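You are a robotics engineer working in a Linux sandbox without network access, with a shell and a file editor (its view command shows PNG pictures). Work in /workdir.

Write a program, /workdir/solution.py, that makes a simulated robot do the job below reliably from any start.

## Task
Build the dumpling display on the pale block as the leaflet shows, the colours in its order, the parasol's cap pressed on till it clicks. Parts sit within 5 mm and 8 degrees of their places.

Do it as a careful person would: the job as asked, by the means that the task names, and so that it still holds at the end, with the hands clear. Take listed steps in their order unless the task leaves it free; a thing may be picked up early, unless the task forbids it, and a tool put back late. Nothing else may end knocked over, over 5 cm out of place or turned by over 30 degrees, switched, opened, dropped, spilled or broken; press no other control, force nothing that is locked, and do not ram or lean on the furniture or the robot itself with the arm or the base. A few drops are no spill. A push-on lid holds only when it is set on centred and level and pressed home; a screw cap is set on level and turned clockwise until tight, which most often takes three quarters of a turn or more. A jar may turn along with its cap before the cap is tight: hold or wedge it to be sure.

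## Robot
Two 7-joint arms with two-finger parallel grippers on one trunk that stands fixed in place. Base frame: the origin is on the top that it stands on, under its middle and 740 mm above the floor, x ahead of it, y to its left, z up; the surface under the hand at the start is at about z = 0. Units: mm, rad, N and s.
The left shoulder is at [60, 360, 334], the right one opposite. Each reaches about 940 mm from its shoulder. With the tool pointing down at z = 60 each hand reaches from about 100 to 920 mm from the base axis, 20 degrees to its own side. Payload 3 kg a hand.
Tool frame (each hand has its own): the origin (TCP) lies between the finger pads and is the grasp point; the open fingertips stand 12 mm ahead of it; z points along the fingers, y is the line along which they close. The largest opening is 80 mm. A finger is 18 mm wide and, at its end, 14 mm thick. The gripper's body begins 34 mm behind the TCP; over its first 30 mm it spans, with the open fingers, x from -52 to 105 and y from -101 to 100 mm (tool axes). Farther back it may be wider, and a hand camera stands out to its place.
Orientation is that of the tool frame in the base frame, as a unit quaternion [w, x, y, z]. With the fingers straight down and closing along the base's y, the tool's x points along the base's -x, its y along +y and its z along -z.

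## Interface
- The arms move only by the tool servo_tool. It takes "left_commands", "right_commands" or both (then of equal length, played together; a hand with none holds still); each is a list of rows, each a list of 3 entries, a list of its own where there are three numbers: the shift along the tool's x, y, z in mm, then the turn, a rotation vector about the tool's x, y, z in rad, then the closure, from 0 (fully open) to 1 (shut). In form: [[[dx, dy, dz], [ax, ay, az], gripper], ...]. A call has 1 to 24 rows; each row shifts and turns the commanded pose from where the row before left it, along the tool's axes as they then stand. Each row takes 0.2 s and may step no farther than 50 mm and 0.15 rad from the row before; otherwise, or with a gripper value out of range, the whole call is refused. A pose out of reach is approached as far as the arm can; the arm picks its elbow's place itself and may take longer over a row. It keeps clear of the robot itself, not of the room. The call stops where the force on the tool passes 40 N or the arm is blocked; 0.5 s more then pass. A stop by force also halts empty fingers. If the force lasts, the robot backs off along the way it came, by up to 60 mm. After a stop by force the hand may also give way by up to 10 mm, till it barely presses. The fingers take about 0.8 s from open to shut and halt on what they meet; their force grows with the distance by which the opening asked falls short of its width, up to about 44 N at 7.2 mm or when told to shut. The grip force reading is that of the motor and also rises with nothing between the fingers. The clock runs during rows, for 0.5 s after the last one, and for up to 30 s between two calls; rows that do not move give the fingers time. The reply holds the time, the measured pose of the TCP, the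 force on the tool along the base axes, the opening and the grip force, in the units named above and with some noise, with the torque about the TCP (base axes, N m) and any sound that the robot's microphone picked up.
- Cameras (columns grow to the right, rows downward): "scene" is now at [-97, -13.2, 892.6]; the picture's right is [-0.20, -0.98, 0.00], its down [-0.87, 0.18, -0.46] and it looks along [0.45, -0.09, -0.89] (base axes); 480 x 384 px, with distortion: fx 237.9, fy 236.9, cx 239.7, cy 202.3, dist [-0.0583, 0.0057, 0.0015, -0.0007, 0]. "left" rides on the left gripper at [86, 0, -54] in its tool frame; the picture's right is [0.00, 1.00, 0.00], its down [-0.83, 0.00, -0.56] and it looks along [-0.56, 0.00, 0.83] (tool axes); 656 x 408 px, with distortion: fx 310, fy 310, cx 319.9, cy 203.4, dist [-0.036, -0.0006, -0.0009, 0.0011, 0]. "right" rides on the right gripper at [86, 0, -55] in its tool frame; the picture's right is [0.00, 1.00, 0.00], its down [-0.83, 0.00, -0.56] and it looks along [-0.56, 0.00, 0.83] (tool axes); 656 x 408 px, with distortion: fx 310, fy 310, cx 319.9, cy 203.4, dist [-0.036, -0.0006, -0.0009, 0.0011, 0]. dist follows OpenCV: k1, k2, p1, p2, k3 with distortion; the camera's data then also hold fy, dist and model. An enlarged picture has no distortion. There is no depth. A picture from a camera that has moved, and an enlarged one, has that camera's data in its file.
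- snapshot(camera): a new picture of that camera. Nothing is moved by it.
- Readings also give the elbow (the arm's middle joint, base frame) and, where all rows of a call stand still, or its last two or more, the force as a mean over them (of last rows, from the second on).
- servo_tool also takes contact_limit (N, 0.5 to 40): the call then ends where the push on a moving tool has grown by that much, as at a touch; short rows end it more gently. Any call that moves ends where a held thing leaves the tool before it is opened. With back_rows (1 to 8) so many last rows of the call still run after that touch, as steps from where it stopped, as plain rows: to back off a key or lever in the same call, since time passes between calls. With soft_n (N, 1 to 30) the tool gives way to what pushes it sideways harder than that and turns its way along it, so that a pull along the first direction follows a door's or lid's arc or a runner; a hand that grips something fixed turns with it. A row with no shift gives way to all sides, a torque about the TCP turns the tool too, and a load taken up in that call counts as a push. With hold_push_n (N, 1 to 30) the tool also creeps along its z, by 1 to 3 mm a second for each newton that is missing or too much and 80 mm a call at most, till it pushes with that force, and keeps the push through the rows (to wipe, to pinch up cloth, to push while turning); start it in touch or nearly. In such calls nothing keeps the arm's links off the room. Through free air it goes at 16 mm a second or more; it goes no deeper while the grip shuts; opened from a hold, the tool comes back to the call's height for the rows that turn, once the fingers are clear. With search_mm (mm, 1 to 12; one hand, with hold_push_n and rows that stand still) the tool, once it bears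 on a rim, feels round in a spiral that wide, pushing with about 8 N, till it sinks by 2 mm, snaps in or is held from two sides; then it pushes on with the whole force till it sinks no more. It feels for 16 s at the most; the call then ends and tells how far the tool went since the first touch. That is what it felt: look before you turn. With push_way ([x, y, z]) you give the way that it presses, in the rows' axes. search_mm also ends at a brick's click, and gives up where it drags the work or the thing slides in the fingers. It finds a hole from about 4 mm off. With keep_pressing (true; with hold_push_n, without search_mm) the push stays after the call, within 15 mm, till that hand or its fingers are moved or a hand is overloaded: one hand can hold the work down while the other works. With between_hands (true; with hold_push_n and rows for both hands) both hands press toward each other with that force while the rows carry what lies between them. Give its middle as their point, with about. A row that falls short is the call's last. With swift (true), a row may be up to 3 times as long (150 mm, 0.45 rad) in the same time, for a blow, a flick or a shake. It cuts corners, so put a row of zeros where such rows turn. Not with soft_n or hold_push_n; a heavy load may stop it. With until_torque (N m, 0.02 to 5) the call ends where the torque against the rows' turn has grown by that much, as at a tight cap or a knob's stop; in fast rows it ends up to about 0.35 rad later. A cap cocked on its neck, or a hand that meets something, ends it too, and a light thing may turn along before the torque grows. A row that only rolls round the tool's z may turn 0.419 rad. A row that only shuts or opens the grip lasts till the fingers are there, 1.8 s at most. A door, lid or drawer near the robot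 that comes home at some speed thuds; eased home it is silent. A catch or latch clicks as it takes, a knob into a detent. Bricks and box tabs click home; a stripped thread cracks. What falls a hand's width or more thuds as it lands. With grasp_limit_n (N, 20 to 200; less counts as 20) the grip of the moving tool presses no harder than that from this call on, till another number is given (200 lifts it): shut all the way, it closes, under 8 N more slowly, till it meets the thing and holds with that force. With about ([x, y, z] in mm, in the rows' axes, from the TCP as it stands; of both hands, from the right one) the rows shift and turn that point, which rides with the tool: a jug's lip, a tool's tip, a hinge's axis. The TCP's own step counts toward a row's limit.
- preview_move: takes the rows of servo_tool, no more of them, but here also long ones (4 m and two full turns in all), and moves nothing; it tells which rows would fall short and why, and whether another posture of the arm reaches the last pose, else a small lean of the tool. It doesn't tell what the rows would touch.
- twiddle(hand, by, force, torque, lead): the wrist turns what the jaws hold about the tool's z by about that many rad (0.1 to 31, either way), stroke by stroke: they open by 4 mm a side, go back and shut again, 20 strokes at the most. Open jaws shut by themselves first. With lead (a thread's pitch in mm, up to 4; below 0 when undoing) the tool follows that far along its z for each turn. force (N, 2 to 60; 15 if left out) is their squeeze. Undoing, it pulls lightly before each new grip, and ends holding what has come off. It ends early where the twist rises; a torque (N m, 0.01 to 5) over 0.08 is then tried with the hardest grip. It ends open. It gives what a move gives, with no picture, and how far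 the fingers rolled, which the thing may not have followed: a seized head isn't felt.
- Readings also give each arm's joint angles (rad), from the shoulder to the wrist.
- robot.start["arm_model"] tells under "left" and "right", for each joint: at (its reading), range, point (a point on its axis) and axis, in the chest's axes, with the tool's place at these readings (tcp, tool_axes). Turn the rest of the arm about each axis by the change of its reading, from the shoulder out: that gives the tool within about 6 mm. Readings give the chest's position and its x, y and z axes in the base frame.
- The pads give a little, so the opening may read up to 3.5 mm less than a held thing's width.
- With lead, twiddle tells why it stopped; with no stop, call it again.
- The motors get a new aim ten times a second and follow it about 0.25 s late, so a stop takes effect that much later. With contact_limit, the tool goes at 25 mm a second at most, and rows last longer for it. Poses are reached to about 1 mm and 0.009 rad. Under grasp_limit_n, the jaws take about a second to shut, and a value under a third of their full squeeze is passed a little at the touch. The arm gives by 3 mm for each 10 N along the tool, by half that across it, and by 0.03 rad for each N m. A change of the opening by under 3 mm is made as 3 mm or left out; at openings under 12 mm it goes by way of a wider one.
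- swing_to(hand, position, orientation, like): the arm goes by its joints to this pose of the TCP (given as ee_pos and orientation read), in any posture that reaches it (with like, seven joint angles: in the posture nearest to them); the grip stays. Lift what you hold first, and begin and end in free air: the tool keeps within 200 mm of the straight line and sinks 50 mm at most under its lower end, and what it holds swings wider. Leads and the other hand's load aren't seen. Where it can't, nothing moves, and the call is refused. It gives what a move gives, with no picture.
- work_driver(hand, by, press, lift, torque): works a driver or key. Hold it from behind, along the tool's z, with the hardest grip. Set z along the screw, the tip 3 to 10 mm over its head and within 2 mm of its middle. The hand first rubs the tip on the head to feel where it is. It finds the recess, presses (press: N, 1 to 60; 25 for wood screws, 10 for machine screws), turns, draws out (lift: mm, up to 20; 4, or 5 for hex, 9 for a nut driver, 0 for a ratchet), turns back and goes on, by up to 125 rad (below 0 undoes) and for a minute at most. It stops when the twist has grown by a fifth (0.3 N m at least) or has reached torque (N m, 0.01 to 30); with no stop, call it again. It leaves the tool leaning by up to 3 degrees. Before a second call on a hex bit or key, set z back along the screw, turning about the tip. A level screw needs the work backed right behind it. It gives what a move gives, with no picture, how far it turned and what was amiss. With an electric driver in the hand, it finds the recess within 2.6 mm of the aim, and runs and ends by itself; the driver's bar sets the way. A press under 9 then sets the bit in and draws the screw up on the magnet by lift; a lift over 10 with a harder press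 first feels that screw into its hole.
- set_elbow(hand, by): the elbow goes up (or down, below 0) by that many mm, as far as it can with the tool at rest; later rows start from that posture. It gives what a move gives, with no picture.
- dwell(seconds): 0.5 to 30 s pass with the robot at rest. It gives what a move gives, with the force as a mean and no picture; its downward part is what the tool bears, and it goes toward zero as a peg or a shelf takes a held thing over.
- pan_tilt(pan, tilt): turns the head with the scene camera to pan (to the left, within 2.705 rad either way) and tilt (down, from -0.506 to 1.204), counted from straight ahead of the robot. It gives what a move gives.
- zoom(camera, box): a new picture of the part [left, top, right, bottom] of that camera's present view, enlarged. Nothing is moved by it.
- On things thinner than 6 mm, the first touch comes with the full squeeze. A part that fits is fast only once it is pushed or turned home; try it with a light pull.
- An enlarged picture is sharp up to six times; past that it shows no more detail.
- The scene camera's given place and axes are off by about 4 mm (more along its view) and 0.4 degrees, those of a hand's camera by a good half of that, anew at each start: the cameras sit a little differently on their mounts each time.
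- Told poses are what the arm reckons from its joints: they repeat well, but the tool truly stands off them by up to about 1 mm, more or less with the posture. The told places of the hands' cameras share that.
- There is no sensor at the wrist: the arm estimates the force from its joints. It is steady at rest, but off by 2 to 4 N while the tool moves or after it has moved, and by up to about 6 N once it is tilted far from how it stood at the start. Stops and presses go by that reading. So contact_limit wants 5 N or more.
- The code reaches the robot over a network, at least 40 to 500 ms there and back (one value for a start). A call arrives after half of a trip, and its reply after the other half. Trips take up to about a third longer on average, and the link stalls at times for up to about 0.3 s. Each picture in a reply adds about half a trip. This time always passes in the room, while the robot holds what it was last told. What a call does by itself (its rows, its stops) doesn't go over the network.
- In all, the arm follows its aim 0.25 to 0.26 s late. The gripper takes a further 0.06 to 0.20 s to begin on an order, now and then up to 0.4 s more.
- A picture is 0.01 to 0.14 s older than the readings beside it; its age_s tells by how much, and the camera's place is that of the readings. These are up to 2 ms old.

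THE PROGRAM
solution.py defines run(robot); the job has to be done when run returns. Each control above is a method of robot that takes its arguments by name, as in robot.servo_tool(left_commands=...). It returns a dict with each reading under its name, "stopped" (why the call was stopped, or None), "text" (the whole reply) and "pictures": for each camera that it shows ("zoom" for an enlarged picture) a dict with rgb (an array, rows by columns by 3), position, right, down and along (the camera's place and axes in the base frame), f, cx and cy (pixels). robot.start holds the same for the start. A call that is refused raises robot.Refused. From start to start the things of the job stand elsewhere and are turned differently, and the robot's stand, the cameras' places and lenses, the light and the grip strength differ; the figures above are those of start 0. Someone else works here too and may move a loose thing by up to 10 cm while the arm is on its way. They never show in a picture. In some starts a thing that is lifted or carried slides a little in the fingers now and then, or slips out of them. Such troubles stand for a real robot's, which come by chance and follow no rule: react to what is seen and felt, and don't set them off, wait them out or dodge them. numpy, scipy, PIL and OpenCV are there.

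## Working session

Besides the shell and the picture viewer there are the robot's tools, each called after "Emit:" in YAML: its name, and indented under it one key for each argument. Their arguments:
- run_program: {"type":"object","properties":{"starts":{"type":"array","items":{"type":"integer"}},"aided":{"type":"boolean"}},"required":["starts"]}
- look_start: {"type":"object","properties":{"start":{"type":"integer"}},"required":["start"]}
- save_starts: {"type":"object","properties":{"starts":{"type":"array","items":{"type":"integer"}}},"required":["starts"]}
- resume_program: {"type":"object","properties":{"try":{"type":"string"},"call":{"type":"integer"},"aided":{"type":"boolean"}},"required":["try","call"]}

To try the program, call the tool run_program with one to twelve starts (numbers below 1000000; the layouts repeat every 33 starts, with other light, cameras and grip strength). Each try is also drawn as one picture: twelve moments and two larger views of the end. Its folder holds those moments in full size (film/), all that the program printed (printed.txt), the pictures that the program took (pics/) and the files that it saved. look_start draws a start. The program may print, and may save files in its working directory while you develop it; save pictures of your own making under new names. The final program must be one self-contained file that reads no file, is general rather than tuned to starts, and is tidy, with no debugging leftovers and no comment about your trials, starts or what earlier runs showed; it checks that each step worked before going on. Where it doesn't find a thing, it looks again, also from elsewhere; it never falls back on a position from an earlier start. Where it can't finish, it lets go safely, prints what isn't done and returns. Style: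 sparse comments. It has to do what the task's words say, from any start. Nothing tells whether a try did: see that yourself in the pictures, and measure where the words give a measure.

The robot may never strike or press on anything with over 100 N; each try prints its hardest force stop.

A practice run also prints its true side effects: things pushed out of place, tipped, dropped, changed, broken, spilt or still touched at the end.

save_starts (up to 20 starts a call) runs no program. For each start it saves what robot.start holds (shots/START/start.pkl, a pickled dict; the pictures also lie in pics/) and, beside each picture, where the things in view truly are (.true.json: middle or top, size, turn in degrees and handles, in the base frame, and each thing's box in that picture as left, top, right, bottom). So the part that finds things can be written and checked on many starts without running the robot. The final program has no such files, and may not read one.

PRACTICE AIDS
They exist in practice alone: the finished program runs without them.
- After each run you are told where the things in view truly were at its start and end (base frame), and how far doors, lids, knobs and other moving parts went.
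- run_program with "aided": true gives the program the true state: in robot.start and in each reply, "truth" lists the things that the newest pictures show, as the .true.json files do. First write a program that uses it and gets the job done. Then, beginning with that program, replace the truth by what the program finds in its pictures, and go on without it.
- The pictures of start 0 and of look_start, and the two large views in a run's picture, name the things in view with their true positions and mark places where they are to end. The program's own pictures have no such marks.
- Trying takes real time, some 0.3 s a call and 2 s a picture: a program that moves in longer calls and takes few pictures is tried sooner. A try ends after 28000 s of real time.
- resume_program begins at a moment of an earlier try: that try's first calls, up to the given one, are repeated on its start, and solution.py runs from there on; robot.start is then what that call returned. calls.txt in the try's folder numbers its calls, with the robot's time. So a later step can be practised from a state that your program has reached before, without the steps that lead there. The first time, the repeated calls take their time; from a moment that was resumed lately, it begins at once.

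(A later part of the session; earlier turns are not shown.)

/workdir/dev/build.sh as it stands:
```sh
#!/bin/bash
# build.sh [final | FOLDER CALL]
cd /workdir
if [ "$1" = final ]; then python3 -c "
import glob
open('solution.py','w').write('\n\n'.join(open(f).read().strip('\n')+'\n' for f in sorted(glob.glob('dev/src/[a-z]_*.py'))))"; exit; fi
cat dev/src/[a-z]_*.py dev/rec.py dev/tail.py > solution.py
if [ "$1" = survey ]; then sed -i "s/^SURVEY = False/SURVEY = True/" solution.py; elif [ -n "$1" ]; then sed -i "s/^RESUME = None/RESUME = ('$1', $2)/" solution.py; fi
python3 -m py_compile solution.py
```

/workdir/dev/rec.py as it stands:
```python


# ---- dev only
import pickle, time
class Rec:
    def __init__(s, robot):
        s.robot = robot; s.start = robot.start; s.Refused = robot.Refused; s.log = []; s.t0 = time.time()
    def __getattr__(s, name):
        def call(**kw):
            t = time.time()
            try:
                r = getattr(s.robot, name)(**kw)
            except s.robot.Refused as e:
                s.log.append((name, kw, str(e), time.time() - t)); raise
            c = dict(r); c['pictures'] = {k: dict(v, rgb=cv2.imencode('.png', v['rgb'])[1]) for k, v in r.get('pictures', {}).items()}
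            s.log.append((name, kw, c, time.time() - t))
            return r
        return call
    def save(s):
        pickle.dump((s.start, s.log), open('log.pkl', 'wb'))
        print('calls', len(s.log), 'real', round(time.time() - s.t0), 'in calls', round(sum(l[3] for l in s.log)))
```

```bash
cd /workdir; sed -n 1,340p dev/src/g_job.py
```

```text
# ---------------------------------------------------------------- the job

HOVER = 55
LET_GO = 108
SURE, CLEAR = .42, .62
EASY = 11
LOOKOUTS = [(400, 340, 600, -24), (380, 190, 520, -28), (360, 400, 480, -10)]


def room(back, side, floor=0):
    """The table, the walls ahead and to the right, and the robot's mast and feet."""
    return [box(HERE, 4000, 4000, -100, floor), box(shift(back + 192), 400, 4000, 0, 2000),
            box(shift(0, -side - 192), 4000, 400, 0, 2000), box(shift(-30), 200, 130, 0, 1000),
            *[drum(shift(60, y), radius, 0, top) for y in (360, -360) for radius, top in ((77, 70), (66, 140))]]


def deck_around(T):
    return spot(T) * [1, 1, 0] + rectangle(125, 125, DECK)


class Thing:
    """Its seat is its pose on its base, or on the table if it has none; without a seat it is held or lost."""

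    def __init__(self, name, shape):
        self.name, self.shape = name, shape
        self.base = self.seat = None

    @property
    def pose(self):
        return self.base.pose @ self.seat if self.base else self.seat

    @pose.setter
    def pose(self, T):
        self.seat = inv(self.base.pose) @ T if self.base else T

    def hulls(self):
        return [apply(self.pose, corners) for corners in ([PAGE] if self.shape is LEAFLET else self.shape.corners)]


class Part(Thing):
    """A thing that belongs in the display, at its home: a base and a seat on it."""

    def __init__(self, kind, home, slot=None):
        super().__init__(kind.name, kind.shape)
        self.kind, self.turns, self.home, self.slot = kind, kind.turns, home, slot
        self.base, self.seat = slot or (None, None)
        self.offered = self.done = False
        self.failed = []

    @property
    def place(self):
        """Its pose in a perfect display."""
        base, seat = self.home
        return (base.place if isinstance(base, Part) else base.pose) @ seat


class Job:
    def __init__(self, robot):
        self.robot = robot
        self.arms = [Arm(robot, side) for side in ("left", "right")]
        self.lenses = {arm: View(robot.start["pictures"][arm.side]) for arm in self.arms}
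        self.room = room(580, 535, floor=268)  # the least there is, until the walls are seen
        self.walls = self.first_views = None
        self.clicked = False
        self.legs = {}
        self.fixtures = [Thing(name, shape) for name, shape in FIXTURES.items()]
        self.block, self.leaflet, self.tray, self.rack = self.fixtures
        sticks = [Part(STICKS, (self.block, seat), (self.rack, slot)) for seat, slot in zip(STICK_SLOTS, RACK_STICKS)]
        dumplings = [Part(DUMPLINGS[colour], (stick, shift(z=SHOULDER + DUMPLING.length * row)))
                     for row, colours in enumerate(ROWS) for stick, colour in zip(sticks, colours)]
        sign = Part(SIGNS, (self.block, SIGN_SLOT), (self.rack, RACK_SIGN))
        self.pole = Part(POLES, (self.block, POLE_HOLE), (self.rack, RACK_POLE))
        self.canopy = Part(CANOPIES, (self.pole, shift(z=COLLAR - HUB_FOOT)))
        self.cap = Part(CAPS, (self.pole, shift(z=CAP_SEAT)))
        self.parts = [*sticks, *dumplings, sign, self.pole, self.canopy, self.cap]

    # ---- what stands where

    def things(self):
        return [thing for thing in self.fixtures + self.parts
                if thing.seat is not None and (thing.base is None or thing.base.seat is not None)]

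    def riders(self, base):
        return [part for part in self.parts if part.base is base]

    def solids(self, but=()):
        return self.room + [(thing.pose @ T, half) for thing in self.things() if thing not in but
                            for T, half in thing.shape.solids]

    def other(self, arm):
        return self.arms[1 - self.arms.index(arm)]

    def ground(self, step):
        """Places where a loose part may rest: on the table, or on the tray, the block or the rack."""
        places = table_grid(step).reshape(-1, 3)
        for thing, height in (self.tray, TRAY_FLOOR), (self.block, DECK), (self.rack, DECK):
            places[covers(thing.shape, thing.pose, places), 2] = height
        return places[(places[:, 0] < self.walls[0]) & (places[:, 1] > -self.walls[1])
                      & ~covers(LEAFLET, self.leaflet.pose, places, 10)]

    # ---- looking

    def look(self, arm, points=None, margin=0):
        """A picture from a hand camera, enlarged so as to just hold the points."""
        if points is None:
            return View(self.robot.snapshot(camera=arm.side)["pictures"][arm.side], arm)
        lens = self.lenses[arm]
        lens.told = arm.pose @ CAMERA
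        lens.place(arm.mount)
        pixels = np.clip(lens.project(points), 0, lens.size)
        half = lens.size * np.clip(((np.ptp(pixels, axis=0) + 36 + 2 * margin) / lens.size).max(), 1 / 6, 1) / 2
        middle = np.clip((pixels.min(0) + pixels.max(0)) / 2, half, lens.size - half)
        frame = np.r_[middle - half, middle + half].round().astype(int).tolist()
        return View(self.robot.zoom(camera=arm.side, box=frame)["pictures"]["zoom"], arm)

    def screens(self, view, things):
        """Hulls of the parts that may stand between the camera and these things."""
        def distance(thing):
            return norm(np.vstack(thing.hulls()) - view.eye, axis=1).min()

        arm, reach = view.arm, min(map(distance, things))
        held = [apply(view.tool @ arm.in_hand, hull) for hull in arm.held.shape.corners] if arm.held else []
        return held + [hull for part in self.things() if part in self.parts and part not in things
                       and (things[0] in self.fixtures or distance(part) < reach) and part is not things[0].base
                       for hull in part.hulls()]

    def fit(self, view, thing, about=None, slack=1):
        """Where a view shows a thing that should be near its pose, and how surely: just SURE if it is out of sight."""
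        T, figure, things, floor = thing.pose, thing.shape, [thing], -np.inf
        if thing in self.fixtures:
            frame, spread = pose(about), (3, 3, .2, 0, 0, .012)
        elif thing.base in self.fixtures:
            things += self.riders(thing)
            figure = group(*[(member.shape, inv(T) @ member.pose) for member in things])
            frame, spread, floor = T @ shift(z=11), (1.2, 1.2, .3, .02, .02, .02), DECK
        elif thing.base:
            frame, spread = T, (2, 2, 1.5, .02, .02, 0)
        else:
            turn = 0 if T[2, 2] > .95 and figure is not SIGN else min(.15, 4 / figure.length)
            tilt = turn / 2 if figure is DUMPLING else 0
            frame, spread = pose(apply(T, Z * figure.length / 2)), (4, 4, .3, tilt, tilt, turn)
        spread = np.multiply(spread, (slack, slack, 1, 1, 1, 1))
        behind = self.screens(view, things)
        if not in_sight(view, figure, T, behind, floor):
            return T, SURE
        return locate({view: behind}, figure, T, spread, frame, floor)

    def refit(self, view, thing, about):
        """Measures a thing anew, after what it stands on."""
        if thing.base:
            with contextlib.suppress(Trouble):
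                self.refit(view, thing.base, about)
        T, support = self.fit(view, thing, about)
        if support < SURE:
            raise Trouble(f"the {thing.name} is not where it was")
        thing.pose = T

    def turn_about(self, view, part):
        """Takes a part to lie end for end if that fits the view better, and tells whether it does."""
        before, support = part.pose, self.fit(view, part)[1]
        part.pose = before @ part.shape.reversal
        if self.fit(view, part)[1] > max(support, SURE) + .04:
            return True
        part.pose = before
        return False

    def refit_held(self, arm):
        """Measures how the part lies in the fingers; it may have slid, swung or rolled."""
        shape, guess = arm.held.shape, arm.pose @ arm.in_hand
        view = self.look(arm, apply(guess, np.vstack(shape.corners)), margin=12)
        if not in_sight(view, shape, guess):
            return
        frame = arm.pose @ pose(rotvec=Y * np.arctan2(*arm.in_hand[[0, 2], 2]))
        wide = 5, .8, 7, .15 if shape is DUMPLING else .008, .14, .4 if shape is STICK else .02
        snug, slid = (locate({view: ()}, shape, guess, spread, frame)
                      for spread in ((1.2, .7, 1, .006, .012, .015), wide))
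        T, support = slid if slid[1] > snug[1] + .03 else snug
        if support > SURE:
            arm.in_hand = inv(arm.pose) @ T

    def overview(self, lookout):
        for arm in self.arms:
            arm.open(0)
            self.park(arm, lookout)
        views = [View(self.robot.snapshot(camera="scene")["pictures"]["scene"]), *map(self.look, self.arms)]
        for view in views[1:]:
            if view.arm.table_tint is None:
                view.arm.table_tint = table_tint(view)
        return views

    def find_fixtures(self, views):
        for k, thing in enumerate(self.fixtures):
            riders = [(part.shape, part.seat) for part in self.riders(thing) if thing is self.rack]
            others = [(other.shape, other.pose) for other in self.fixtures[:k] if other.seat is not None]
            T = find_fixture(views, thing.name, group((thing.shape, HERE), *riders), others)
            if T is not None and not (thing is self.block and thing.seat is not None and near(T, thing.pose, 8, 2)):
                thing.pose = T
        if any(thing.seat is None for thing in self.fixtures):
            return False
        if not self.walls:
            behind, foot = self.leaflet.hulls(), self.leaflet.pose[0, 3]
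            back = find_wall(views[1:], X, foot + np.arange(80, 260, 4), np.arange(-520, 520, 10), behind)
            side = find_wall(views[1:], -Y, np.arange(480, 800, 4), np.arange(150, 600, 10), behind)
            self.walls, self.room = (back, side), room(back, side)
        return True

    def find_seated(self, part):
        """Looks for a part in its slot of the rack and, if it has been brought there, at its home."""
        best, place = CLEAR if part.slot else SURE + .05, (None, None)
        for part.base, part.seat in filter(None, (part.slot, part.offered and part.home)):
            if part.base.seat is not None:
                views = [self.look(arm, np.vstack(part.hulls())) for arm in self.arms]
                fits = [(*self.fit(view, part, slack=1 if part.slot else 2), view) for view in views]
                (_, doubt, _), (T, support, view) = sorted(fits, key=lambda fit: fit[1])
                if support > best and doubt > .33 and (part.kind is STICKS or has_tint(view, part.kind, T)):
                    best, place = support, (part.base, part.seat)
        part.base, part.seat = place

    def inspect(self, overviews, part, poses):
        """Takes a close look at a spot; gives how well the best pose fits, or 0 if the tint is wrong, and that pose."""
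        view = self.look(overviews[0].arm, np.vstack([apply(T, np.vstack(part.shape.corners)) for T, _ in poses]))
        fits = []
        for part.seat, odd in poses:
            T, support = self.fit(view, part, slack=.6)
            fits.append((support - .16 * odd, support, T))
            if part.shape is DUMPLING and not odd and (support > .77 or not part.failed):
                break
        part.seat = None
        _, support, T = max(fits, key=lambda fit: fit[0])
        return support * has_tint(view, part.kind, T), T

    def inspect_long(self, overviews, part, poses):
        """The same from both hands, for a long part, which may lie either way round or lean on something."""
        shape, middle = part.shape, Z * part.shape.length / 2
        part.seat = poses[0][0]
        region = [apply(part.seat, middle) * [1, 1, 0] + ring(shape.length / 2 + 15, z) for z in (0, 60)]
        views = [self.look(overview.arm, np.vstack(region)) for overview in overviews]
        for view, overview in zip(views, overviews):  # from afar the two cameras agree only by way of the block
            block = spot(self.block.pose)
            view.eye = view.eye + block - spot(self.fit(overview, self.block, block, slack=2)[0])
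        sights = {view: self.screens(view, [part]) for view in views}
        part.seat, fits = None, []
        guesses = [T for up in range(3) for T in [T for T, _ in poses if abs(T[2, up]) > .9][:3]]
        for T, end in itertools.product(guesses, (HERE, shape.reversal)):
            centre = apply(T, middle)
            ray = unit(views[0].eye - centre)
            across = unit(np.cross(ray, T[:3, 2]))
            along_ray = pose(centre, Rotation.from_matrix(np.c_[np.cross(across, ray), across, ray]).as_rotvec())
            level = pose(centre, Z * np.arctan2(T[1, 2], T[0, 2]))
            for frame, spread, doubt in ((level, (11, 5, 1.5, 0, 0, .1), 0),
                                         (along_ray, (11, 3, 16, .3 if shape is SIGN else .04, .25, .07), .07)):
                fitted, support = locate(sights, shape, T @ end, spread, frame)
                lowest = apply(fitted, np.vstack(shape.corners))[:, 2].min()
                afloat = lowest - DECK * (lowest > DECK / 2)
                fits.append((support - doubt - max(0, abs(afloat) - 5) / 25, shift(z=-afloat) @ fitted))
        support, T = max(fits, key=lambda fit: fit[0])
        return support * any(has_tint(view, part.kind, T) for view in views), T

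    def find_loose(self, views, parts):
        """Scans the table for parts of one kind, and takes a close look at each likely spot."""
        kind, ground = parts[0].kind, self.ground(2.5)
        behind = [hull for thing in self.things() if thing.base or thing is self.leaflet for hull in thing.hulls()]
        spots = []
        for view, other in views, views[::-1]:
            places = changed(view, self.first_views[view.arm], ground) if parts[0].slot else ground
            spots += [(merit, poses, (view, other)) for merit, poses in scan(view, kind, places, behind)]
        middle, found = Z * kind.shape.length / 2, []
        taken = [apply(part.pose, Z * part.shape.length / 2) for part in self.things() if part in self.parts]
        for _, poses, overviews in sorted(spots, key=lambda likely: -likely[0])[:len(parts) + 6]:
            if sum(support > CLEAR for support, _ in found) == len(parts):
                break
            if all(norm(place - apply(poses[0][0], middle)) > 18 for place in taken):
                support, T = (self.inspect_long if parts[0].slot else self.inspect)(overviews, parts[0], poses)
                if support > SURE + .02:
                    found.append((support, T))
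                    if support > CLEAR or len(parts) > 1:
                        taken.append(apply(T, middle))
        for part, (_, T) in zip(parts, sorted(found, key=lambda fit: -fit[0])):
            part.seat = T
            if kind is SIGNS:  # it is alike on both faces
                part.turns = turns(180)

    def survey(self, needed):
        """Finds the fixtures and all loose parts anew, from other lookouts too while a needed part is missing."""
        for part in self.parts:
            if part.base is None:
                part.seat = None
        for lookout in LOOKOUTS:
            views = self.overview(lookout)
            self.first_views = self.first_views or dict(zip(self.arms, views[1:]))
            self.find_fixtures(views)
            for part in needed:
                if part.seat is None:
                    self.find_seated(part)
            missing = [part for part in self.parts if part.seat is None]
            for kind in dict.fromkeys(part.kind for part in missing):
                self.find_loose(views[1:], [part for part in missing if part.kind is kind])
            if all(part.seat is not None for part in needed):
                break

    def get_bearings(self):
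        for arm in self.arms:
            arm.slide(shift(z=400 - arm.pose[2, 3]) @ arm.pose)
        if not any(self.find_fixtures(self.overview(lookout)) for lookout in LOOKOUTS):
            raise Trouble("block, leaflet, tray and rack are not all in sight")
        views = []
        for arm, side in zip(self.arms, (-1, 1)):
            self.park(self.other(arm))
            arm.open(80)
            for sector in 110, 25, -60:
                goals = np.array([[pose(apply(self.block.pose, (x, 0, DECK))) @ spin(Y, tilt)
                                   @ tool_pose(Z * 125, side * (sector + turn))]
                                  for x in (-60, 0, 60) for turn in (0, -18, 18) for tilt in (0, 12, 24)])
                with contextlib.suppress(Trouble):
                    self.go(arm, goals, 80)
                    views.append(self.look(arm))
        self.block.pose = calibrate(views, self.block.pose)
        self.survey([part for part in self.parts if not part.slot])

    # ---- moving

    def go(self, arm, routes, opening, mates=()):
        """Takes the hand to the outer end of the best of these routes, and tells which that is."""
        solids, other = self.solids(), self.other(arm)
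        rough = tightness(routes, opening, solids, self.solids(mates))
        cost, postures = rate(arm, routes, rough, solids, other.outline(other.q))
        for best in np.argsort(cost)[:min(5, np.isfinite(cost).sum())]:
            way = find_way(arm, postures[best], arm.hand(), solids, other.outline(other.q))
            if way and all(map(arm.swing, way[:-1])) and arm.swing(way[-1], routes[best, -1]):
                return best
        raise Awkward(f"no room for the {arm.side} hand")

    def park(self, arm, lookout=LOOKOUTS[0]):
        x, y, z, lean = lookout
        goal = tool_pose((x, y * np.sign(arm.shoulder[1]), z), 0, lean)
        if not near(arm.pose, goal, 6, 3):
            self.go(arm, goal[None, None], arm.width)
        if arm.parked is None:
            arm.parked = arm.outline(arm.q)
```

```bash
cd /workdir; sed -n 341,680p dev/src/g_job.py; cat dev/sum.sh dev/tr.sh dev/all.sh
```

```text
    def taking(self, part, T, grasp):
        """Routes to a part at the pose T, one for each of its turns."""
        goals = T @ part.turns @ grasp.tool
        return np.stack([grasp.withdrawn(goals, distance) for distance in (0, HOVER / 2, HOVER)], 1)

    def entry(self, part, base, seat):
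        """Where the part is let go, and how far above that it is clear of its base."""
        T = base.pose @ seat if base else seat
        if part.shape is DUMPLING and base:
            T = base.pose @ shift(z=max(seat[2, 3] + 1, LET_GO))
        return T, base.shape.length - (inv(base.pose) @ T)[2, 3] if base else 0

    def giving(self, part, base, seat, tool):
        """Routes to a seat, one for each turn of the part."""
        T, depth = self.entry(part, base, seat)
        goals = T @ part.turns @ tool
        routes = pose(np.outer([0, .5, 1], Z * (depth + 26))) @ goals[:, None]
        if part is self.canopy and base:  # it hovers aside, or it would hide the pole
            across = goals[:, :3, 0]
            aside = pose(unit(across * [1, 1, 0]) * -(56 + 33 * across[:, 2:]))
            routes = np.concatenate([routes, aside[:, None] @ routes[:, -1:]], 1)
        return routes

    def leg(self, part, grasp, routes, solids):
        """How crowded the hand is along these routes at best, and a function for the further cost with an arm."""
        key = grasp, routes.tobytes(), np.round([T for T, _ in solids], 1).tobytes()
        if key not in self.legs:
            rough = tightness(routes, grasp.opening, solids, self.solids([part]))
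            self.legs[key] = rough.min(), functools.cache(
                lambda arm: rate(arm, routes, rough - rough.min(), solids, self.other(arm).parked)[0].min())
        return self.legs[key]

    def choose(self, part, T, base=None, seat=None):
        """The cost, arm and grasp of the best way to bring a part from the pose T to a seat, or just to lift it."""
        best = np.inf, None, None
        solids = self.solids([part])
        own = [(T @ piece, half) for piece, half in part.shape.solids]
        arms = sorted(self.arms, key=lambda arm: norm(spot(T) - arm.shoulder))
        options = [(grasp.bias + 3 * k + sum(1.5 + 3 * (g is grasp) for a, g in part.failed if a is arm), arm, grasp)
                   for k, arm in enumerate(arms) for grasp in part.kind.grasps if not (base and grasp.askew)]
        for cost, arm, grasp in sorted(options, key=lambda option: option[0]):
            if cost > best[0] - 2:
                break
            legs = [self.leg(part, grasp, self.taking(part, T, grasp), solids + own)]
            if seat is not None and cost + legs[0][0] < best[0]:
                legs.append(self.leg(part, grasp, self.giving(part, base, seat, grasp.tool), solids))
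            cost += sum(crowded for crowded, _ in legs)
            for _, strain in legs:
                cost += strain(arm) if cost < best[0] - 1 else np.inf
            if cost < best[0]:
                best = cost, arm, grasp
        return best

    # ---- handling parts

    def check_hold(self, arm):
        if arm.width < arm.grasp.width / 2:
            part, arm.held = arm.held, None
            raise Trouble(f"the {part.name} slipped out")

    def approach(self, arm, part, grasp):
        """Hovers over a part and measures; gives its pose, turned as it is to be gripped."""
        arm.open(grasp.opening)
        for _ in range(3):
            planned = part.pose
            turn = part.turns[self.go(arm, self.taking(part, planned, grasp), grasp.opening, [part])]
            around = deck_around(planned) if part.base else apply(planned, Z * 10) + ring(22, 0)
            view = self.look(arm, np.vstack([*part.hulls(), around]))
            if part is self.cap and not part.base and self.turn_about(view, part):
                raise Awkward("the cap points the other way")
            self.refit(view, part, spot(planned))
            if part.shape is DUMPLING and is_other_colour(view, part.kind, part.pose):
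                raise Trouble(f"this is no {part.name}")
            if near(planned @ turn @ grasp.tool, part.pose @ turn @ grasp.tool, 7, 8):
                break
        return part.pose @ turn

    def grip(self, arm, part, grasp):
        T = self.approach(arm, part, grasp)
        goal = shift(z=-grasp.sink) @ T @ grasp.tool
        touched = arm.slide(*[grasp.withdrawn(goal, left) for left in (HOVER - 12, 4, 2, 0)], step=7, contact_limit=9)
        short = norm(spot(arm.pose) - spot(goal)) > 3.5
        if not short:
            arm.open(0)
        if not -3 < arm.width - grasp.width < 1.5:
            arm.open(grasp.opening)
            arm.slide(grasp.withdrawn(goal, HOVER))
            part.offered = False
            raise (Awkward if short and not touched else Trouble)(f"the fingers did not get the {part.name}")
        arm.held, arm.grasp, arm.in_hand = part, grasp, inv(arm.pose) @ T
        part.base = part.seat = None
        arm.heard_click = False

    def take(self, arm, part, grasp):
        self.grip(arm, part, grasp)
        arm.slide(*[grasp.withdrawn(arm.pose, distance) for distance in (6, 14, 28, HOVER)])
        self.check_hold(arm)

    def aim(self, arm, base, seat):
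        """Hovers over a seat and measures; gives the tool's pose for letting go and the way up from there."""
        part = arm.held
        for _ in range(3):
            routes = self.giving(part, base, seat, inv(arm.in_hand))
            self.check_hold(arm)
            best = self.go(arm, routes, arm.grasp.opening)
            self.check_hold(arm)
            T, depth = self.entry(part, base, seat)
            self.refit_held(arm)
            if base:
                view = self.look(arm, np.vstack([deck_around(T), *(base.hulls() if base in self.parts else ())]))
                self.refit(view, base, spot(T))
            T, depth = self.entry(part, base, seat)
            goal = T @ part.turns[best] @ inv(arm.in_hand)
            if near(goal, routes[best, 0], 8, 5):
                break
        return goal, T[:3, 2] if base else Z, depth

    def give(self, arm, base, seat):
        part = arm.held
        for attempt in range(7):
            goal, up, depth = self.aim(arm, base, seat)
            turn = 2.4 * attempt
            goal = shift(*np.array([np.cos(turn), np.sin(turn)]) * .3 * max(0, attempt - 1)) @ goal
            arm.settle(pose(up * (depth + 6)) @ goal, spot(arm.in_hand), .8 if part.shape is DUMPLING else .3)
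            self.check_hold(arm)
            part.offered |= base is part.home[0]
            seated = not (part.shape is DUMPLING and base)
            arm.slide(pose(up * -3 * seated) @ goal, step=3 if seated else 5, contact_limit=8)
            self.check_hold(arm)
            if (spot(arm.pose) - spot(goal)) @ up < max(depth / 3, 4):
                break
            arm.slide(pose(up * (depth + 26)) @ goal)
        else:
            raise Trouble(f"the {part.name} does not go in")
        self.release(arm, base, seat, max(depth + 26, HOVER))

    def press_cap(self, arm):
        for force in 20, 32:
            if not arm.heard_click:
                arm.slide(pose(self.pole.pose[:3, 2] * -16) @ arm.pose, step=1.5, contact_limit=force)
        self.clicked = arm.heard_click

    def tops_off(self, part, base):
        return base in self.parts and part is [rider for rider in self.parts if rider.home[0] is base][-1]

    def straighten(self, arm, base):
        """Sticks and pole can lean in the block; the last part on them serves to stand them up.

        A loaded stick doesn't balance, so it is rocked over to rest just past upright on a wall of its slot.
        """
        home = spot(arm.held.place)
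        across = base.place[:3, 1] * np.sign((spot(arm.pose @ arm.in_hand) - home) @ base.place[:3, 1])
        upright = base.place @ inv(base.pose) @ arm.pose
        for offset in (3.5, -1.8) if base.kind is STICKS else (0,):
            miss = (home + across * offset - spot(upright @ arm.in_hand)) * [1, 1, 0]
            arm.slide(pose(miss) @ upright, step=2, contact_limit=8)
        base.base, base.seat = base.home

    def release(self, arm, base, seat, rise):
        part = arm.held
        if part is self.cap and base and not self.clicked:
            self.press_cap(arm)
        if self.tops_off(part, base):
            self.straighten(arm, base)
        arm.let_go()
        part.base, part.seat = base, seat
        arm.slide(pose((base.pose[:3, 2] if base else Z) * rise) @ arm.pose)

    def confirm(self, arm, part):
        """Checks that a part sits where it was put, and tells how far it is beside its place in the display."""
        around = deck_around(part.pose) if part.base else spot(part.pose) + ring(20, 0)
        view = self.look(arm, np.vstack([*part.hulls(), around]))
        if part.base:
            with contextlib.suppress(Trouble):
                self.refit(view, part.base, spot(part.pose))
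        T, support = self.fit(view, part)
        if support < SURE or norm(spot(T) - spot(part.pose)) > 5 or angle(T[:3, 2], part.pose[:3, 2]) > 6:
            raise Trouble(f"the {part.name} is not seen in its place")
        if part.base in self.fixtures:
            part.pose = T
        middle = Z * part.shape.length / 2
        return norm((apply(T, middle) - apply(part.place, middle))[:2])

    def finish(self, arm, part, grasp):
        """Confirms a part, and takes hold of it again while its stack leans or the cap has not clicked."""
        base, seat = part.base, part.seat
        for attempt in range(4):
            viewer = arm
            if part is self.cap and base:  # from the side, the pole's lean doesn't show well
                self.park(arm)
                viewer = min(self.arms, key=lambda arm: norm(spot(arm.pose) - spot(part.pose)))
            leaning = self.confirm(viewer, part) > 3.4 and self.tops_off(part, base)
            loose = part is self.cap and base and not self.clicked
            if attempt == 3 or not (leaning or loose):
                break
            self.grip(arm, part, grasp)
            self.release(arm, base, seat, HOVER)
        if loose:
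            raise Trouble("the cap did not click")

    def move(self, part, base, seat):
        _, arm, grasp = self.choose(part, part.pose, base, seat)
        self.legs.clear()
        origin = part.base, part.seat
        try:
            if not arm:
                raise Trouble(f"there is no way to bring the {part.name} to its place")
            self.park(self.other(arm))
            if base and part.base is base:
                self.approach(arm, part, grasp)
            else:
                self.take(arm, part, grasp)
                self.give(arm, base, seat)
            self.finish(arm, part, grasp)
        except Trouble as trouble:
            part.failed.append((arm, grasp))
            if arm and arm.held:
                self.put_back(arm, *origin)
            if not isinstance(trouble, Awkward):
                part.base = part.seat = None
            raise

    def put_back(self, arm, base, seat):
        with contextlib.suppress(Trouble):
            self.give(arm, base, seat)
        for _ in range(3):
            with contextlib.suppress(Trouble):
                self.set_down(arm)
        if arm.held:
            raise Hopeless(f"the {arm.held.name} can't be put down")

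    def free_places(self, count):
        """Places on the bare table, the roomiest first."""
        places = self.ground(40)
        places = places[(places[:, 0] > 180) & (np.abs(places[:, 1]) < 480) & (places[:, 2] == 0)]
        space = sum(clearance(np.c_[places + Z * 20, np.full(len(places), radius)][:, None], self.solids()[1:])
                    for radius in (30, 60, 90))
        merits = space - norm(places - [350, 0, 0], axis=1) / 20
        return places[peaks(merits - merits.min(), places, 90, count)]

    def set_down(self, arm):
        if not arm.held:
            return
        level = pose(-apply(arm.pose, spot(arm.in_hand))) @ arm.pose
        lowest = min(apply(level @ arm.in_hand, np.vstack(arm.held.shape.corners))[:, 2].min(),
                     carry(level, hand_spheres(arm.width))[:, 2].min() - 10)
        goals = (pose(self.free_places(8) - Z * lowest)[:, None] @ turns(30) @ level).reshape(-1, 4, 4)
        best = self.go(arm, pose(np.outer([0, 1], Z * 26)) @ goals[:, None], arm.grasp.opening)
        self.give(arm, None, goals[best] @ arm.in_hand)

    @contextlib.contextmanager
    def supposing(self, parts):
        """For planning: as if these parts were at home."""
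        before = [(part.base, part.seat) for part in parts]
        for part in parts:
            part.base, part.seat = part.home
        yield
        for part, place in zip(parts, before):
            part.base, part.seat = place

    def onward(self, part, T):
        """The cost of bringing a loose part home from the pose T, and the seat to head for: home, or else its slot."""
        seats = [part.home, part.slot] if part.slot else [part.home]
        return min(((self.choose(part, T, *seat)[0] + 3 * k, seat) for k, seat in enumerate(seats)), key=lambda way: way[0])

    def restage(self, part):
        """Lays a part elsewhere if that is easier than bringing it home from where it lies, when its turn comes."""
        earlier = [other for other in self.parts[:self.parts.index(part)] if not other.done]
        easy = 2 * EASY if part.slot else EASY
        with self.supposing(earlier):
            direct = self.onward(part, part.pose)[0]
            if direct < easy + 3:
                return
            later = self.choose(part, part.pose)[0]
        now = self.choose(part, part.pose)[0]
        if now >= direct - 5 or earlier and now >= later - 3:
            return
        rests = part.kind.rests
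        for place in self.free_places(5):
            stages = [pose(place) @ rest for rest in rests[::1 + len(rests) // 13]]
            with self.supposing(earlier):
                costs = [self.onward(part, stage)[0] for stage in stages]
            for i in np.argsort(costs)[:6]:
                if costs[i] < easy and self.choose(part, part.pose, None, stages[i])[0] < min(now + easy - 4, direct - 3):
                    return self.move(part, None, stages[i])

    def look_ahead(self):
        """Moves canopy and cap while there is still room to get at them."""
        for part in self.canopy, self.cap:
            if part.base is None and part.seat is not None:
                try:
                    self.restage(part)
                except Trouble as trouble:
                    print(f"{part.name}: {trouble}")

    def swap_for_easier(self, part):
        """Of loose parts that are alike, one that is hard to get at waits till its neighbours are gone."""
        twins = [twin for twin in self.parts if twin.kind is part.kind and twin.base is None and twin.seat is not None]
        if len(twins) > 1 and self.choose(part, part.pose, *part.home)[0] > EASY:
            twin = min(twins, key=lambda twin: self.choose(twin, twin.pose, *part.home)[0])
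            part.seat, part.failed, twin.seat, twin.failed = twin.seat, twin.failed, part.seat, part.failed

    def install(self, part):
        for _ in range(8):
            try:
                if part.seat is None:
                    self.survey([part])
                if part.seat is None:
                    raise Hopeless(f"the {part.name} is not to be found")
                if part.base is None:
                    self.swap_for_easier(part)
                    self.restage(part)
                    if part.slot and self.onward(part, part.pose)[1] is part.slot:
                        self.move(part, *part.slot)
                self.move(part, *part.home)
                part.done = True
                return
            except Trouble as trouble:
                print(f"{part.name}: {trouble}")
        raise Hopeless(f"the {part.name} could not be put in its place")

    def leave(self):
        for arm in self.arms:
            with contextlib.suppress(Trouble):
                self.set_down(arm)
                self.park(arm)


def run(robot):
    job = Job(robot)
    try:
        job.get_bearings()
        for _, parts in itertools.groupby(job.parts, lambda part: part.shape):
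            job.look_ahead()
            for part in parts:
                job.install(part)
    except (Trouble, Hopeless, robot.Refused) as trouble:
        print(f"Stopped: {trouble}. Not done:", ", ".join(part.name for part in job.parts if not part.done))
    job.leave()
#!/bin/bash
# sum.sh RUN [START...] : one line per run with the notable events
for d in /workdir/runs/$1_start${2:-*}; do echo; echo "== ${d##*_}"; sed 's/np.float64//g; s/np.int64//g; s/array//g; s/  */ /g; s/ dumpling//g; s/\[ /[/g' $d/trace.txt | awk '
/INSTALL/{printf " |%s:%s",$4,$1; n=$4; next}
/ take /{printf " %s",toupper(substr($5,1,1)); next}
/SURVEY/{printf " SURVEY"; next}
/beside/{if(n>=12&&n<=15||n>=18) printf " b%s",$4; next}
/held d/{s=$0; gsub(/[][]/," ",s); split(s,a," "); if(a[5]^2+a[6]^2+a[7]^2>9||a[8]^2+a[9]^2+a[10]^2>9) printf " SLID@%s(%s,%s,%s;%s,%s,%s)",$1,a[5],a[6],a[7],a[8],a[9],a[10]; next}
/STOP/{s=$0; sub(/.*off/,"",s); gsub(/[][]/," ",s); split(s,a," "); if(a[3]>6&&n<19||$4=="None") printf " S%s",a[3]; next}
/refused/{printf " ref"; next}
/!!/{sub(/ [0-9]+s !!/,""); printf " [%s]",$0}'; done; echo
grep -v -e '  found [gbwyp][rhei]' /workdir/runs/$1*/trace.txt | sed 's/np.float64//g; s/np.int64//g; s/array//g; s/  */ /g; s/ dumpling//' | cut -c1-150
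export OMP_NUM_THREADS=1 OPENBLAS_NUM_THREADS=1; cd /workdir
echo ${@:-$(seq 0 32)} | tr ' ' '\n' | xargs -P2 -I{} sh -c 'python3 - {} < dev/all.py' | sort -n
```

```bash
cd /workdir; dev/build.sh; cp -r dev/src dev/src_0320; df -h /workdir | tail -1; du -sh runs; ls runs | tail -12; cat dev/ev.py
```

```text
/dev/vda        252G  6.1G   76G   8% /
4.4G	runs
032_start49
032_start51
032_start55
033_start49
034_start49
035_start49
036_start1
036_start14
036_start23
036_start29
036_start3
036_start8
# python3 - RUN < dev/ev.py : first survey against the truth
import sys; sys.path.insert(0,'/workdir')
from dev.st import *
import os
for d in sorted(glob.glob(f'/workdir/runs/{int(sys.argv[1]):03d}_start*')):
    st=int(d.split('start')[1])
    if not os.path.exists(d+'/states.pkl'): print(st,'no states'); continue
    s0,log=pickle.load(open(d+'/log.pkl','rb'))[:2]; states,fits=pickle.load(open(d+'/states.pkl','rb'))
    if not states: print(st,'EMPTY'); continue
    j=job_at(f'{sys.argv[1]}:{st}',min(states))
    th=[t for n,k,r,_ in log[:min(states)] if isinstance(r,dict) for t in r.get('truth',[])]
    for f in glob.glob(f'shots/{st%33}/pics/*.true.json'): th+=json.load(open(f))['things']
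    def err(p,key):
        if p.seat is None: return 'MISSING'
        c=apply(p.pose,Z*p.shape.length/2); e=[np.array(t['centre'])-c for t in th if key in t['name']]
        if not e: return '?'
        e=min(e,key=norm); return round(float(norm(e[:2] if p in j.fixtures else e)),1)
    de=[err(p,p.name) for p in j.parts[4:16]]
    print(st,'calls',min(states),'dump',max(de) if all(isinstance(x,float) for x in de) else de,*[f'{p.name} {err(p,k)}' for p,k in ((j.canopy,'canopy'),(j.cap,'parasol cap'),(j.tray,'tray'),(j.rack,'holder'),(j.leaflet,'leaflet'),(j.parts[0],'stick'),(j.pole,'pole'))],'block',six(j.block.pose)[[0,1,5]].round(1),'walls',np.round(j.walls-np.array([j.block.pose[0,3],0])),'cap',None if j.cap.seat is None else (spot(j.cap.pose).round(),j.cap.pose[2,2].round(1)))
```

Emit:
run_program:
  starts: [49,51,25,26,13,44]

```text
start 49: the program ran to its end; ended at 633 s after 394 calls; force stops 0; side effects: none; picture: runs/037_start49/film.png
truly, at the start (base frame, mm): bamboo stick middle [419.0, -434.0, 85.0], turned -73.0 degrees; green dumpling middle [320.0, 189.0, 18.0], turned -79.0 degrees; white dumpling middle [430.0, 273.0, 18.0], turned -79.0 degrees; pink dumpling middle [236.0, 299.0, 18.0], turned -79.0 degrees; brown dumpling middle [381.0, 201.0, 18.0], turned -79.0 degrees; yellow dumpling middle [297.0, 311.0, 18.0], turned -79.0 degrees; green dumpling middle [358.0, 322.0, 18.0], turned -79.0 degrees; green dumpling middle [248.0, 238.0, 18.0], turned -79.0 degrees; white dumpling middle [369.0, 261.0, 18.0], turned -79.0 degrees; pink dumpling middle [442.0, 212.0, 18.0], turned -79.0 degrees; brown dumpling middle [259.0, 177.0, 18.0], turned -79.0 degrees; yellow dumpling middle [418.0, 334.0, 18.0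], turned -79.0 degrees; green dumpling middle [308.0, 250.0, 18.0], turned -79.0 degrees; blue sign middle [474.0, -390.0, 63.0], turned -73.0 degrees; parasol pole middle [501.0, -478.0, 102.0], turned -73.0 degrees; parasol canopy middle [217.0, -257.0, 19.0], turned -150.0 degrees
truly, at the end (base frame, mm): bamboo stick middle [360.0, -7.0, 85.0], turned -90.0 degrees; green dumpling middle [361.0, -172.0, 135.0], turned -79.0 degrees; white dumpling middle [361.0, -117.0, 108.0], turned -137.0 degrees; pink dumpling middle [359.0, -7.0, 135.0], turned -34.0 degrees; brown dumpling middle [358.0, -62.0, 81.0], turned -108.0 degrees; yellow dumpling middle [360.0, -172.0, 108.0], turned -93.0 degrees; green dumpling middle [358.0, -62.0, 135.0], turned -62.0 degrees; green dumpling middle [361.0, -7.0, 81.0], turned -91.0 degrees; white dumpling middle [361.0, -8.0, 108.0], turned -122.0 degrees; pink dumpling middle [359.0, -117.0, 135.0], turned -124.0 degrees; brown dumpling middle [360.0, -173.0, 81.0], turned -92.0 degrees; yellow dumpling middle [357.0, -62.0, 108.0], turned -109.0 degrees; green dumpling middle [360.0, -117.0, 81.0], turned -111.0 degrees; blue sign middle [360.0, 50.0, 63.0], turned -90.0 degrees; parasol canopy middle [379.0, -247.0, 165.0], turned 165.0 degrees; parasol cap middle [118.0, -449.0, 8.0], turned -20.0 degrees
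cap: the fingers did not get the cap
cap: the fingers did not get the cap
cap: the fingers did not get the cap
cap: the fingers did not get the cap
cap: the fingers did not get the cap
cap: the fingers did not get the cap
cap: the fingers did not get the cap
cap: the fingers did not get the cap
Stopped: the cap could not be put in its place. Not done: cap
calls 394 real 1192 in calls 997
robot time 632

start 51: the program ran to its end; ended at 680 s after 436 calls; force stops 0; side effects: none; picture: runs/037_start51/film.png
truly, at the start (base frame, mm): bamboo stick middle [351.0, -262.0, 85.0], turned -93.0 degrees; bamboo stick middle [349.0, -307.0, 85.0], turned -93.0 degrees; bamboo stick middle [346.0, -352.0, 85.0], turned -93.0 degrees; bamboo stick middle [344.0, -397.0, 85.0], turned -93.0 degrees; green dumpling middle [377.0, 293.0, 18.0], turned -86.0 degrees; white dumpling middle [496.0, 365.0, 18.0], turned -86.0 degrees; pink dumpling middle [305.0, 412.0, 18.0], turned -86.0 degrees; brown dumpling middle [438.0, 298.0, 18.0], turned -86.0 degrees; yellow dumpling middle [367.0, 417.0, 18.0], turned -86.0 degrees; green dumpling middle [429.0, 422.0, 18.0], turned -86.0 degrees; green dumpling middle [310.0, 350.0, 18.0], turned -86.0 degrees; white dumpling middle [434.0, 360.0, 18.0], turned -86.0 degrees; pink dumpling middle [500.0, 303.0, 18.0], turned -86.0 degrees; brown dumpling middle [315.0, 289.0, 18.0], turned -86.0 degrees; yellow dumpling middle [491.0, 426.0, 18.0], turned -86.0 degrees; green dumpling middle [372.0, 355.0, 18.0], turned -86.0 degrees
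truly, at the end (base frame, mm): bamboo stick middle [358.0, 93.0, 85.0], turned -90.0 degrees; bamboo stick middle [360.0, 38.0, 85.0], turned 90.0 degrees; bamboo stick middle [360.0, -17.0, 85.0], turned 89.0 degrees; bamboo stick middle [360.0, -72.0, 85.0], turned -90.0 degrees; green dumpling middle [359.0, -71.0, 135.0], turned -86.0 degrees; white dumpling middle [358.0, 93.0, 108.0], turned -146.0 degrees; pink dumpling middle [356.0, 93.0, 135.0], turned -146.0 degrees; brown dumpling middle [360.0, 38.0, 81.0], turned 166.0 degrees; yellow dumpling middle [360.0, -71.0, 108.0], turned -178.0 degrees; green dumpling middle [359.0, 94.0, 81.0], turned -176.0 degrees; green dumpling middle [360.0, -16.0, 81.0], turned -101.0 degrees; white dumpling middle [360.0, -17.0, 108.0], turned -131.0 degrees; pink dumpling middle [360.0, -17.0, 135.0], turned 170.0 degrees; brown dumpling middle [360.0, -72.0, 81.0], turned -86.0 degrees; yellow dumpling middle [360.0, 38.0, 108.0], turned -116.0 degrees; green dumpling middle [359.0, 39.0, 135.0], turned -134.0 degrees
yellow dumpling: the yellow dumpling is not where it was
heard 431 snap
calls 436 real 1261 in calls 1054
robot time 680

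start 25: the program ran to its end; ended at 670 s after 395 calls; force stops 0; side effects: none; picture: runs/037_start25/film.png
truly, at the start (base frame, mm): bamboo stick middle [337.0, -391.0, 85.0], turned -73.0 degrees; bamboo stick middle [364.0, -477.0, 85.0], turned -73.0 degrees; bamboo stick middle [377.0, -520.0, 85.0], turned -73.0 degrees; green dumpling middle [258.0, 203.0, 18.0], turned -111.0 degrees; white dumpling middle [396.0, 218.0, 18.0], turned -111.0 degrees; pink dumpling middle [244.0, 341.0, 18.0], turned -111.0 degrees; brown dumpling middle [316.0, 182.0, 18.0], turned -111.0 degrees; yellow dumpling middle [302.0, 320.0, 18.0], turned -111.0 degrees; green dumpling middle [360.0, 298.0, 18.0], turned -111.0 degrees; green dumpling middle [222.0, 283.0, 18.0], turned -111.0 degrees; white dumpling middle [338.0, 240.0, 18.0], turned -111.0 degrees; pink dumpling middle [374.0, 160.0, 18.0], turned -111.0 degrees; brown dumpling middle [200.0, 225.0, 18.0], turned -111.0 degrees; yellow dumpling middle [418.0, 276.0, 18.0], turned -111.0 degrees; green dumpling middle [280.0, 262.0, 18.0], turned -111.0 degrees; blue sign middle [405.0, -391.0, 63.0], turned -73.0 degrees
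truly, at the end (base frame, mm): bamboo stick middle [358.0, -7.0, 85.0], turned -90.0 degrees; bamboo stick middle [360.0, -117.0, 85.0], turned -88.0 degrees; bamboo stick middle [359.0, -172.0, 85.0], turned -90.0 degrees; green dumpling middle [362.0, -62.0, 135.0], turned -35.0 degrees; white dumpling middle [356.0, -7.0, 108.0], turned 144.0 degrees; pink dumpling middle [356.0, -7.0, 135.0], turned -125.0 degrees; brown dumpling middle [362.0, -62.0, 81.0], turned 145.0 degrees; yellow dumpling middle [363.0, -62.0, 108.0], turned -95.0 degrees; green dumpling middle [357.0, -8.0, 81.0], turned 147.0 degrees; green dumpling middle [360.0, -117.0, 81.0], turned -170.0 degrees; white dumpling middle [360.0, -118.0, 108.0], turned -156.0 degrees; pink dumpling middle [359.0, -118.0, 135.0], turned 175.0 degrees; brown dumpling middle [358.0, -172.0, 81.0], turned -77.0 degrees; yellow dumpling middle [359.0, -172.0, 108.0], turned -171.0 degrees; green dumpling middle [358.0, -172.0, 135.0], turned -140.0 degrees; blue sign middle [360.0, 50.0, 63.0], turned -90.0 degrees
heard 390 snap
calls 395 real 1330 in calls 1108
robot time 670

start 26: the program ran to its end; ended at 772 s after 417 calls; force stops 0; side effects: none; picture: runs/037_start26/film.png
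truly, at the start (base frame, mm): bamboo stick middle [394.0, -317.0, 85.0], turned -94.0 degrees; bamboo stick middle [391.0, -362.0, 85.0], turned -94.0 degrees; green dumpling middle [305.0, 344.0, 18.0], turned -99.0 degrees; white dumpling middle [437.0, 385.0, 18.0], turned -99.0 degrees; pink dumpling middle [264.0, 476.0, 18.0], turned -99.0 degrees; brown dumpling middle [366.0, 334.0, 18.0], turned -99.0 degrees; yellow dumpling middle [325.0, 466.0, 18.0], turned -99.0 degrees; green dumpling middle [386.0, 456.0, 18.0], turned -99.0 degrees; green dumpling middle [254.0, 415.0, 18.0], turned -99.0 degrees; white dumpling middle [376.0, 395.0, 18.0], turned -99.0 degrees; pink dumpling middle [427.0, 324.0, 18.0], turned -99.0 degrees; brown dumpling middle [244.0, 354.0, 18.0], turned -99.0 degrees; yellow dumpling middle [447.0, 446.0, 18.0], turned -99.0 degrees; green dumpling middle [315.0, 405.0, 18.0], turned -99.0 degrees; blue sign middle [463.0, -252.0, 63.0], turned -94.0 degrees; parasol pole middle [457.0, -344.0, 102.0], turned -94.0 degrees
truly, at the end (base frame, mm): bamboo stick middle [363.0, 143.0, 85.0], turned -90.0 degrees; bamboo stick middle [360.0, 88.0, 85.0], turned -90.0 degrees; bamboo stick middle [361.0, 33.0, 85.0], turned 88.0 degrees; bamboo stick middle [360.0, -22.0, 85.0], turned -90.0 degrees; green dumpling middle [361.0, 88.0, 135.0], turned -130.0 degrees; white dumpling middle [364.0, 143.0, 108.0], turned 169.0 degrees; pink dumpling middle [362.0, 33.0, 135.0], turned -160.0 degrees; brown dumpling middle [360.0, 88.0, 81.0], turned 154.0 degrees; yellow dumpling middle [360.0, -22.0, 108.0], turned 154.0 degrees; green dumpling middle [361.0, 33.0, 81.0], turned 139.0 degrees; green dumpling middle [361.0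, -23.0, 135.0], turned -159.0 degrees; white dumpling middle [361.0, 33.0, 108.0], turned -175.0 degrees; pink dumpling middle [364.0, 143.0, 135.0], turned -129.0 degrees; brown dumpling middle [360.0, -22.0, 81.0], turned -84.0 degrees; yellow dumpling middle [360.0, 88.0, 108.0], turned -143.0 degrees; green dumpling middle [363.0, 143.0, 81.0], turned -115.0 degrees
cap: the fingers did not get the cap
cap: the fingers did not get the cap
heard 412 snap
calls 417 real 1365 in calls 1166
robot time 772

start 13: the program ran to its end; ended at 592 s after 376 calls; force stops 0; side effects: none; picture: runs/037_start13/film.png
truly, at the start (base frame, mm): bamboo stick middle [371.0, -262.0, 85.0], turned -75.0 degrees; bamboo stick middle [383.0, -306.0, 85.0], turned -75.0 degrees; bamboo stick middle [405.0, -393.0, 85.0], turned -75.0 degrees; green dumpling middle [277.0, 311.0, 18.0], turned -112.0 degrees; white dumpling middle [415.0, 322.0, 18.0], turned -112.0 degrees; pink dumpling middle [266.0, 449.0, 18.0], turned -112.0 degrees; brown dumpling middle [335.0, 288.0, 18.0], turned -112.0 degrees; yellow dumpling middle [324.0, 426.0, 18.0], turned -112.0 degrees; green dumpling middle [381.0, 402.0, 18.0], turned -112.0 degrees; green dumpling middle [243.0, 392.0, 18.0], turned -112.0 degrees; white dumpling middle [358.0, 345.0, 18.0], turned -112.0 degrees; pink dumpling middle [392.0, 264.0, 18.0], turned -112.0 degrees; brown dumpling middle [220.0, 334.0, 18.0], turned -112.0 degrees; yellow dumpling middle [439.0, 379.0, 18.0], turned -112.0 degrees; green dumpling middle [300.0, 368.0, 18.0], turned -112.0 degrees; blue sign middle [439.0, -265.0, 63.0], turned -75.0 degrees
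truly, at the end (base frame, mm): bamboo stick middle [360.0, 93.0, 85.0], turned -90.0 degrees; bamboo stick middle [359.0, 38.0, 85.0], turned 90.0 degrees; bamboo stick middle [360.0, -17.0, 85.0], turned -89.0 degrees; bamboo stick middle [360.0, -72.0, 85.0], turned -90.0 degrees; green dumpling middle [360.0, 93.0, 81.0], turned -115.0 degrees; white dumpling middle [359.0, -17.0, 108.0], turned -162.0 degrees; pink dumpling middle [361.0, -17.0, 135.0], turned 52.0 degrees; brown dumpling middle [359.0, 39.0, 81.0], turned 157.0 degrees; yellow dumpling middle [360.0, -71.0, 108.0], turned 142.0 degrees; green dumpling middle [359.0, -71.0, 135.0], turned 143.0 degrees; green dumpling middle [358.0, 38.0, 135.0], turned -81.0 degrees; white dumpling middle [361.0, 93.0, 108.0], turned -172.0 degrees; pink dumpling middle [359.0, 93.0, 135.0], turned -127.0 degrees; brown dumpling middle [360.0, -71.0, 81.0], turned 155.0 degrees; yellow dumpling middle [358.0, 38.0, 108.0], turned -156.0 degrees; green dumpling middle [360.0, -17.0, 81.0], turned -54.0 degrees
heard 370 snap
calls 376 real 1118 in calls 947
robot time 592

start 44: the program ran to its end; ended at 1103 s after 648 calls; force stops 0; side effects: none; picture: runs/037_start44/film.png
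truly, at the start (base frame, mm): bamboo stick middle [221.0, -278.0, 85.0], turned -84.0 degrees; bamboo stick middle [226.0, -322.0, 85.0], turned -84.0 degrees; bamboo stick middle [231.0, -367.0, 85.0], turned -84.0 degrees; bamboo stick middle [236.0, -412.0, 85.0], turned -84.0 degrees; green dumpling middle [251.0, 248.0, 18.0], turned -94.0 degrees; white dumpling middle [379.0, 301.0, 18.0], turned -94.0 degrees; pink dumpling middle [199.0, 377.0, 18.0], turned -94.0 degrees; brown dumpling middle [312.0, 244.0, 18.0], turned -94.0 degrees; yellow dumpling middle [260.0, 372.0, 18.0], turned -94.0 degrees; green dumpling middle [322.0, 367.0, 18.0], turned -94.0 degrees; green dumpling middle [194.0, 315.0, 18.0], turned -94.0 degrees; white dumpling middle [317.0, 305.0, 18.0], turned -94.0 degrees; pink dumpling middle [374.0, 239.0, 18.0], turned -94.0 degrees; brown dumpling middle [189.0, 253.0, 18.0], turned -94.0 degrees; yellow dumpling middle [384.0, 362.0, 18.0], turned -94.0 degrees; green dumpling middle [256.0, 310.0, 18.0], turned -94.0 degrees
truly, at the end (base frame, mm): bamboo stick middle [208.0, 43.0, 85.0], turned -90.0 degrees; bamboo stick middle [208.0, -12.0, 85.0], turned -90.0 degrees; bamboo stick middle [210.0, -67.0, 85.0], turned -90.0 degrees; bamboo stick middle [210.0, -122.0, 85.0], turned -90.0 degrees; green dumpling middle [207.0, 43.0, 81.0], turned -17.0 degrees; white dumpling middle [210.0, -67.0, 108.0], turned -96.0 degrees; pink dumpling middle [211.0, -67.0, 135.0], turned -155.0 degrees; brown dumpling middle [208.0, -12.0, 81.0], turned -36.0 degrees; yellow dumpling middle [210.0, -122.0, 108.0], turned -50.0 degrees; green dumpling middle [207.0, -12.0, 135.0], turned -166.0 degrees; green dumpling middle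 [210.0, -122.0, 135.0], turned -109.0 degrees; white dumpling middle [206.0, 43.0, 108.0], turned -63.0 degrees; pink dumpling middle [206.0, 43.0, 135.0], turned 145.0 degrees; brown dumpling middle [210.0, -122.0, 81.0], turned -47.0 degrees; yellow dumpling middle [208.0, -12.0, 108.0], turned -51.0 degrees; green dumpling middle [211.0, -67.0, 81.0], turned -6.0 degrees
sign: no room for the left hand
sign: no room for the left hand
sign: no room for the left hand
sign: the sign is not where it was
sign: there is no way to bring the sign to its place
sign: there is no way to bring the sign to its place
sign: there is no way to bring the sign to its place
sign: there is no way to bring the sign to its place
Stopped: the sign could not be put in its place. Not done: sign, pole, canopy, cap
calls 648 real 2273 in calls 1818
robot time 1103
```

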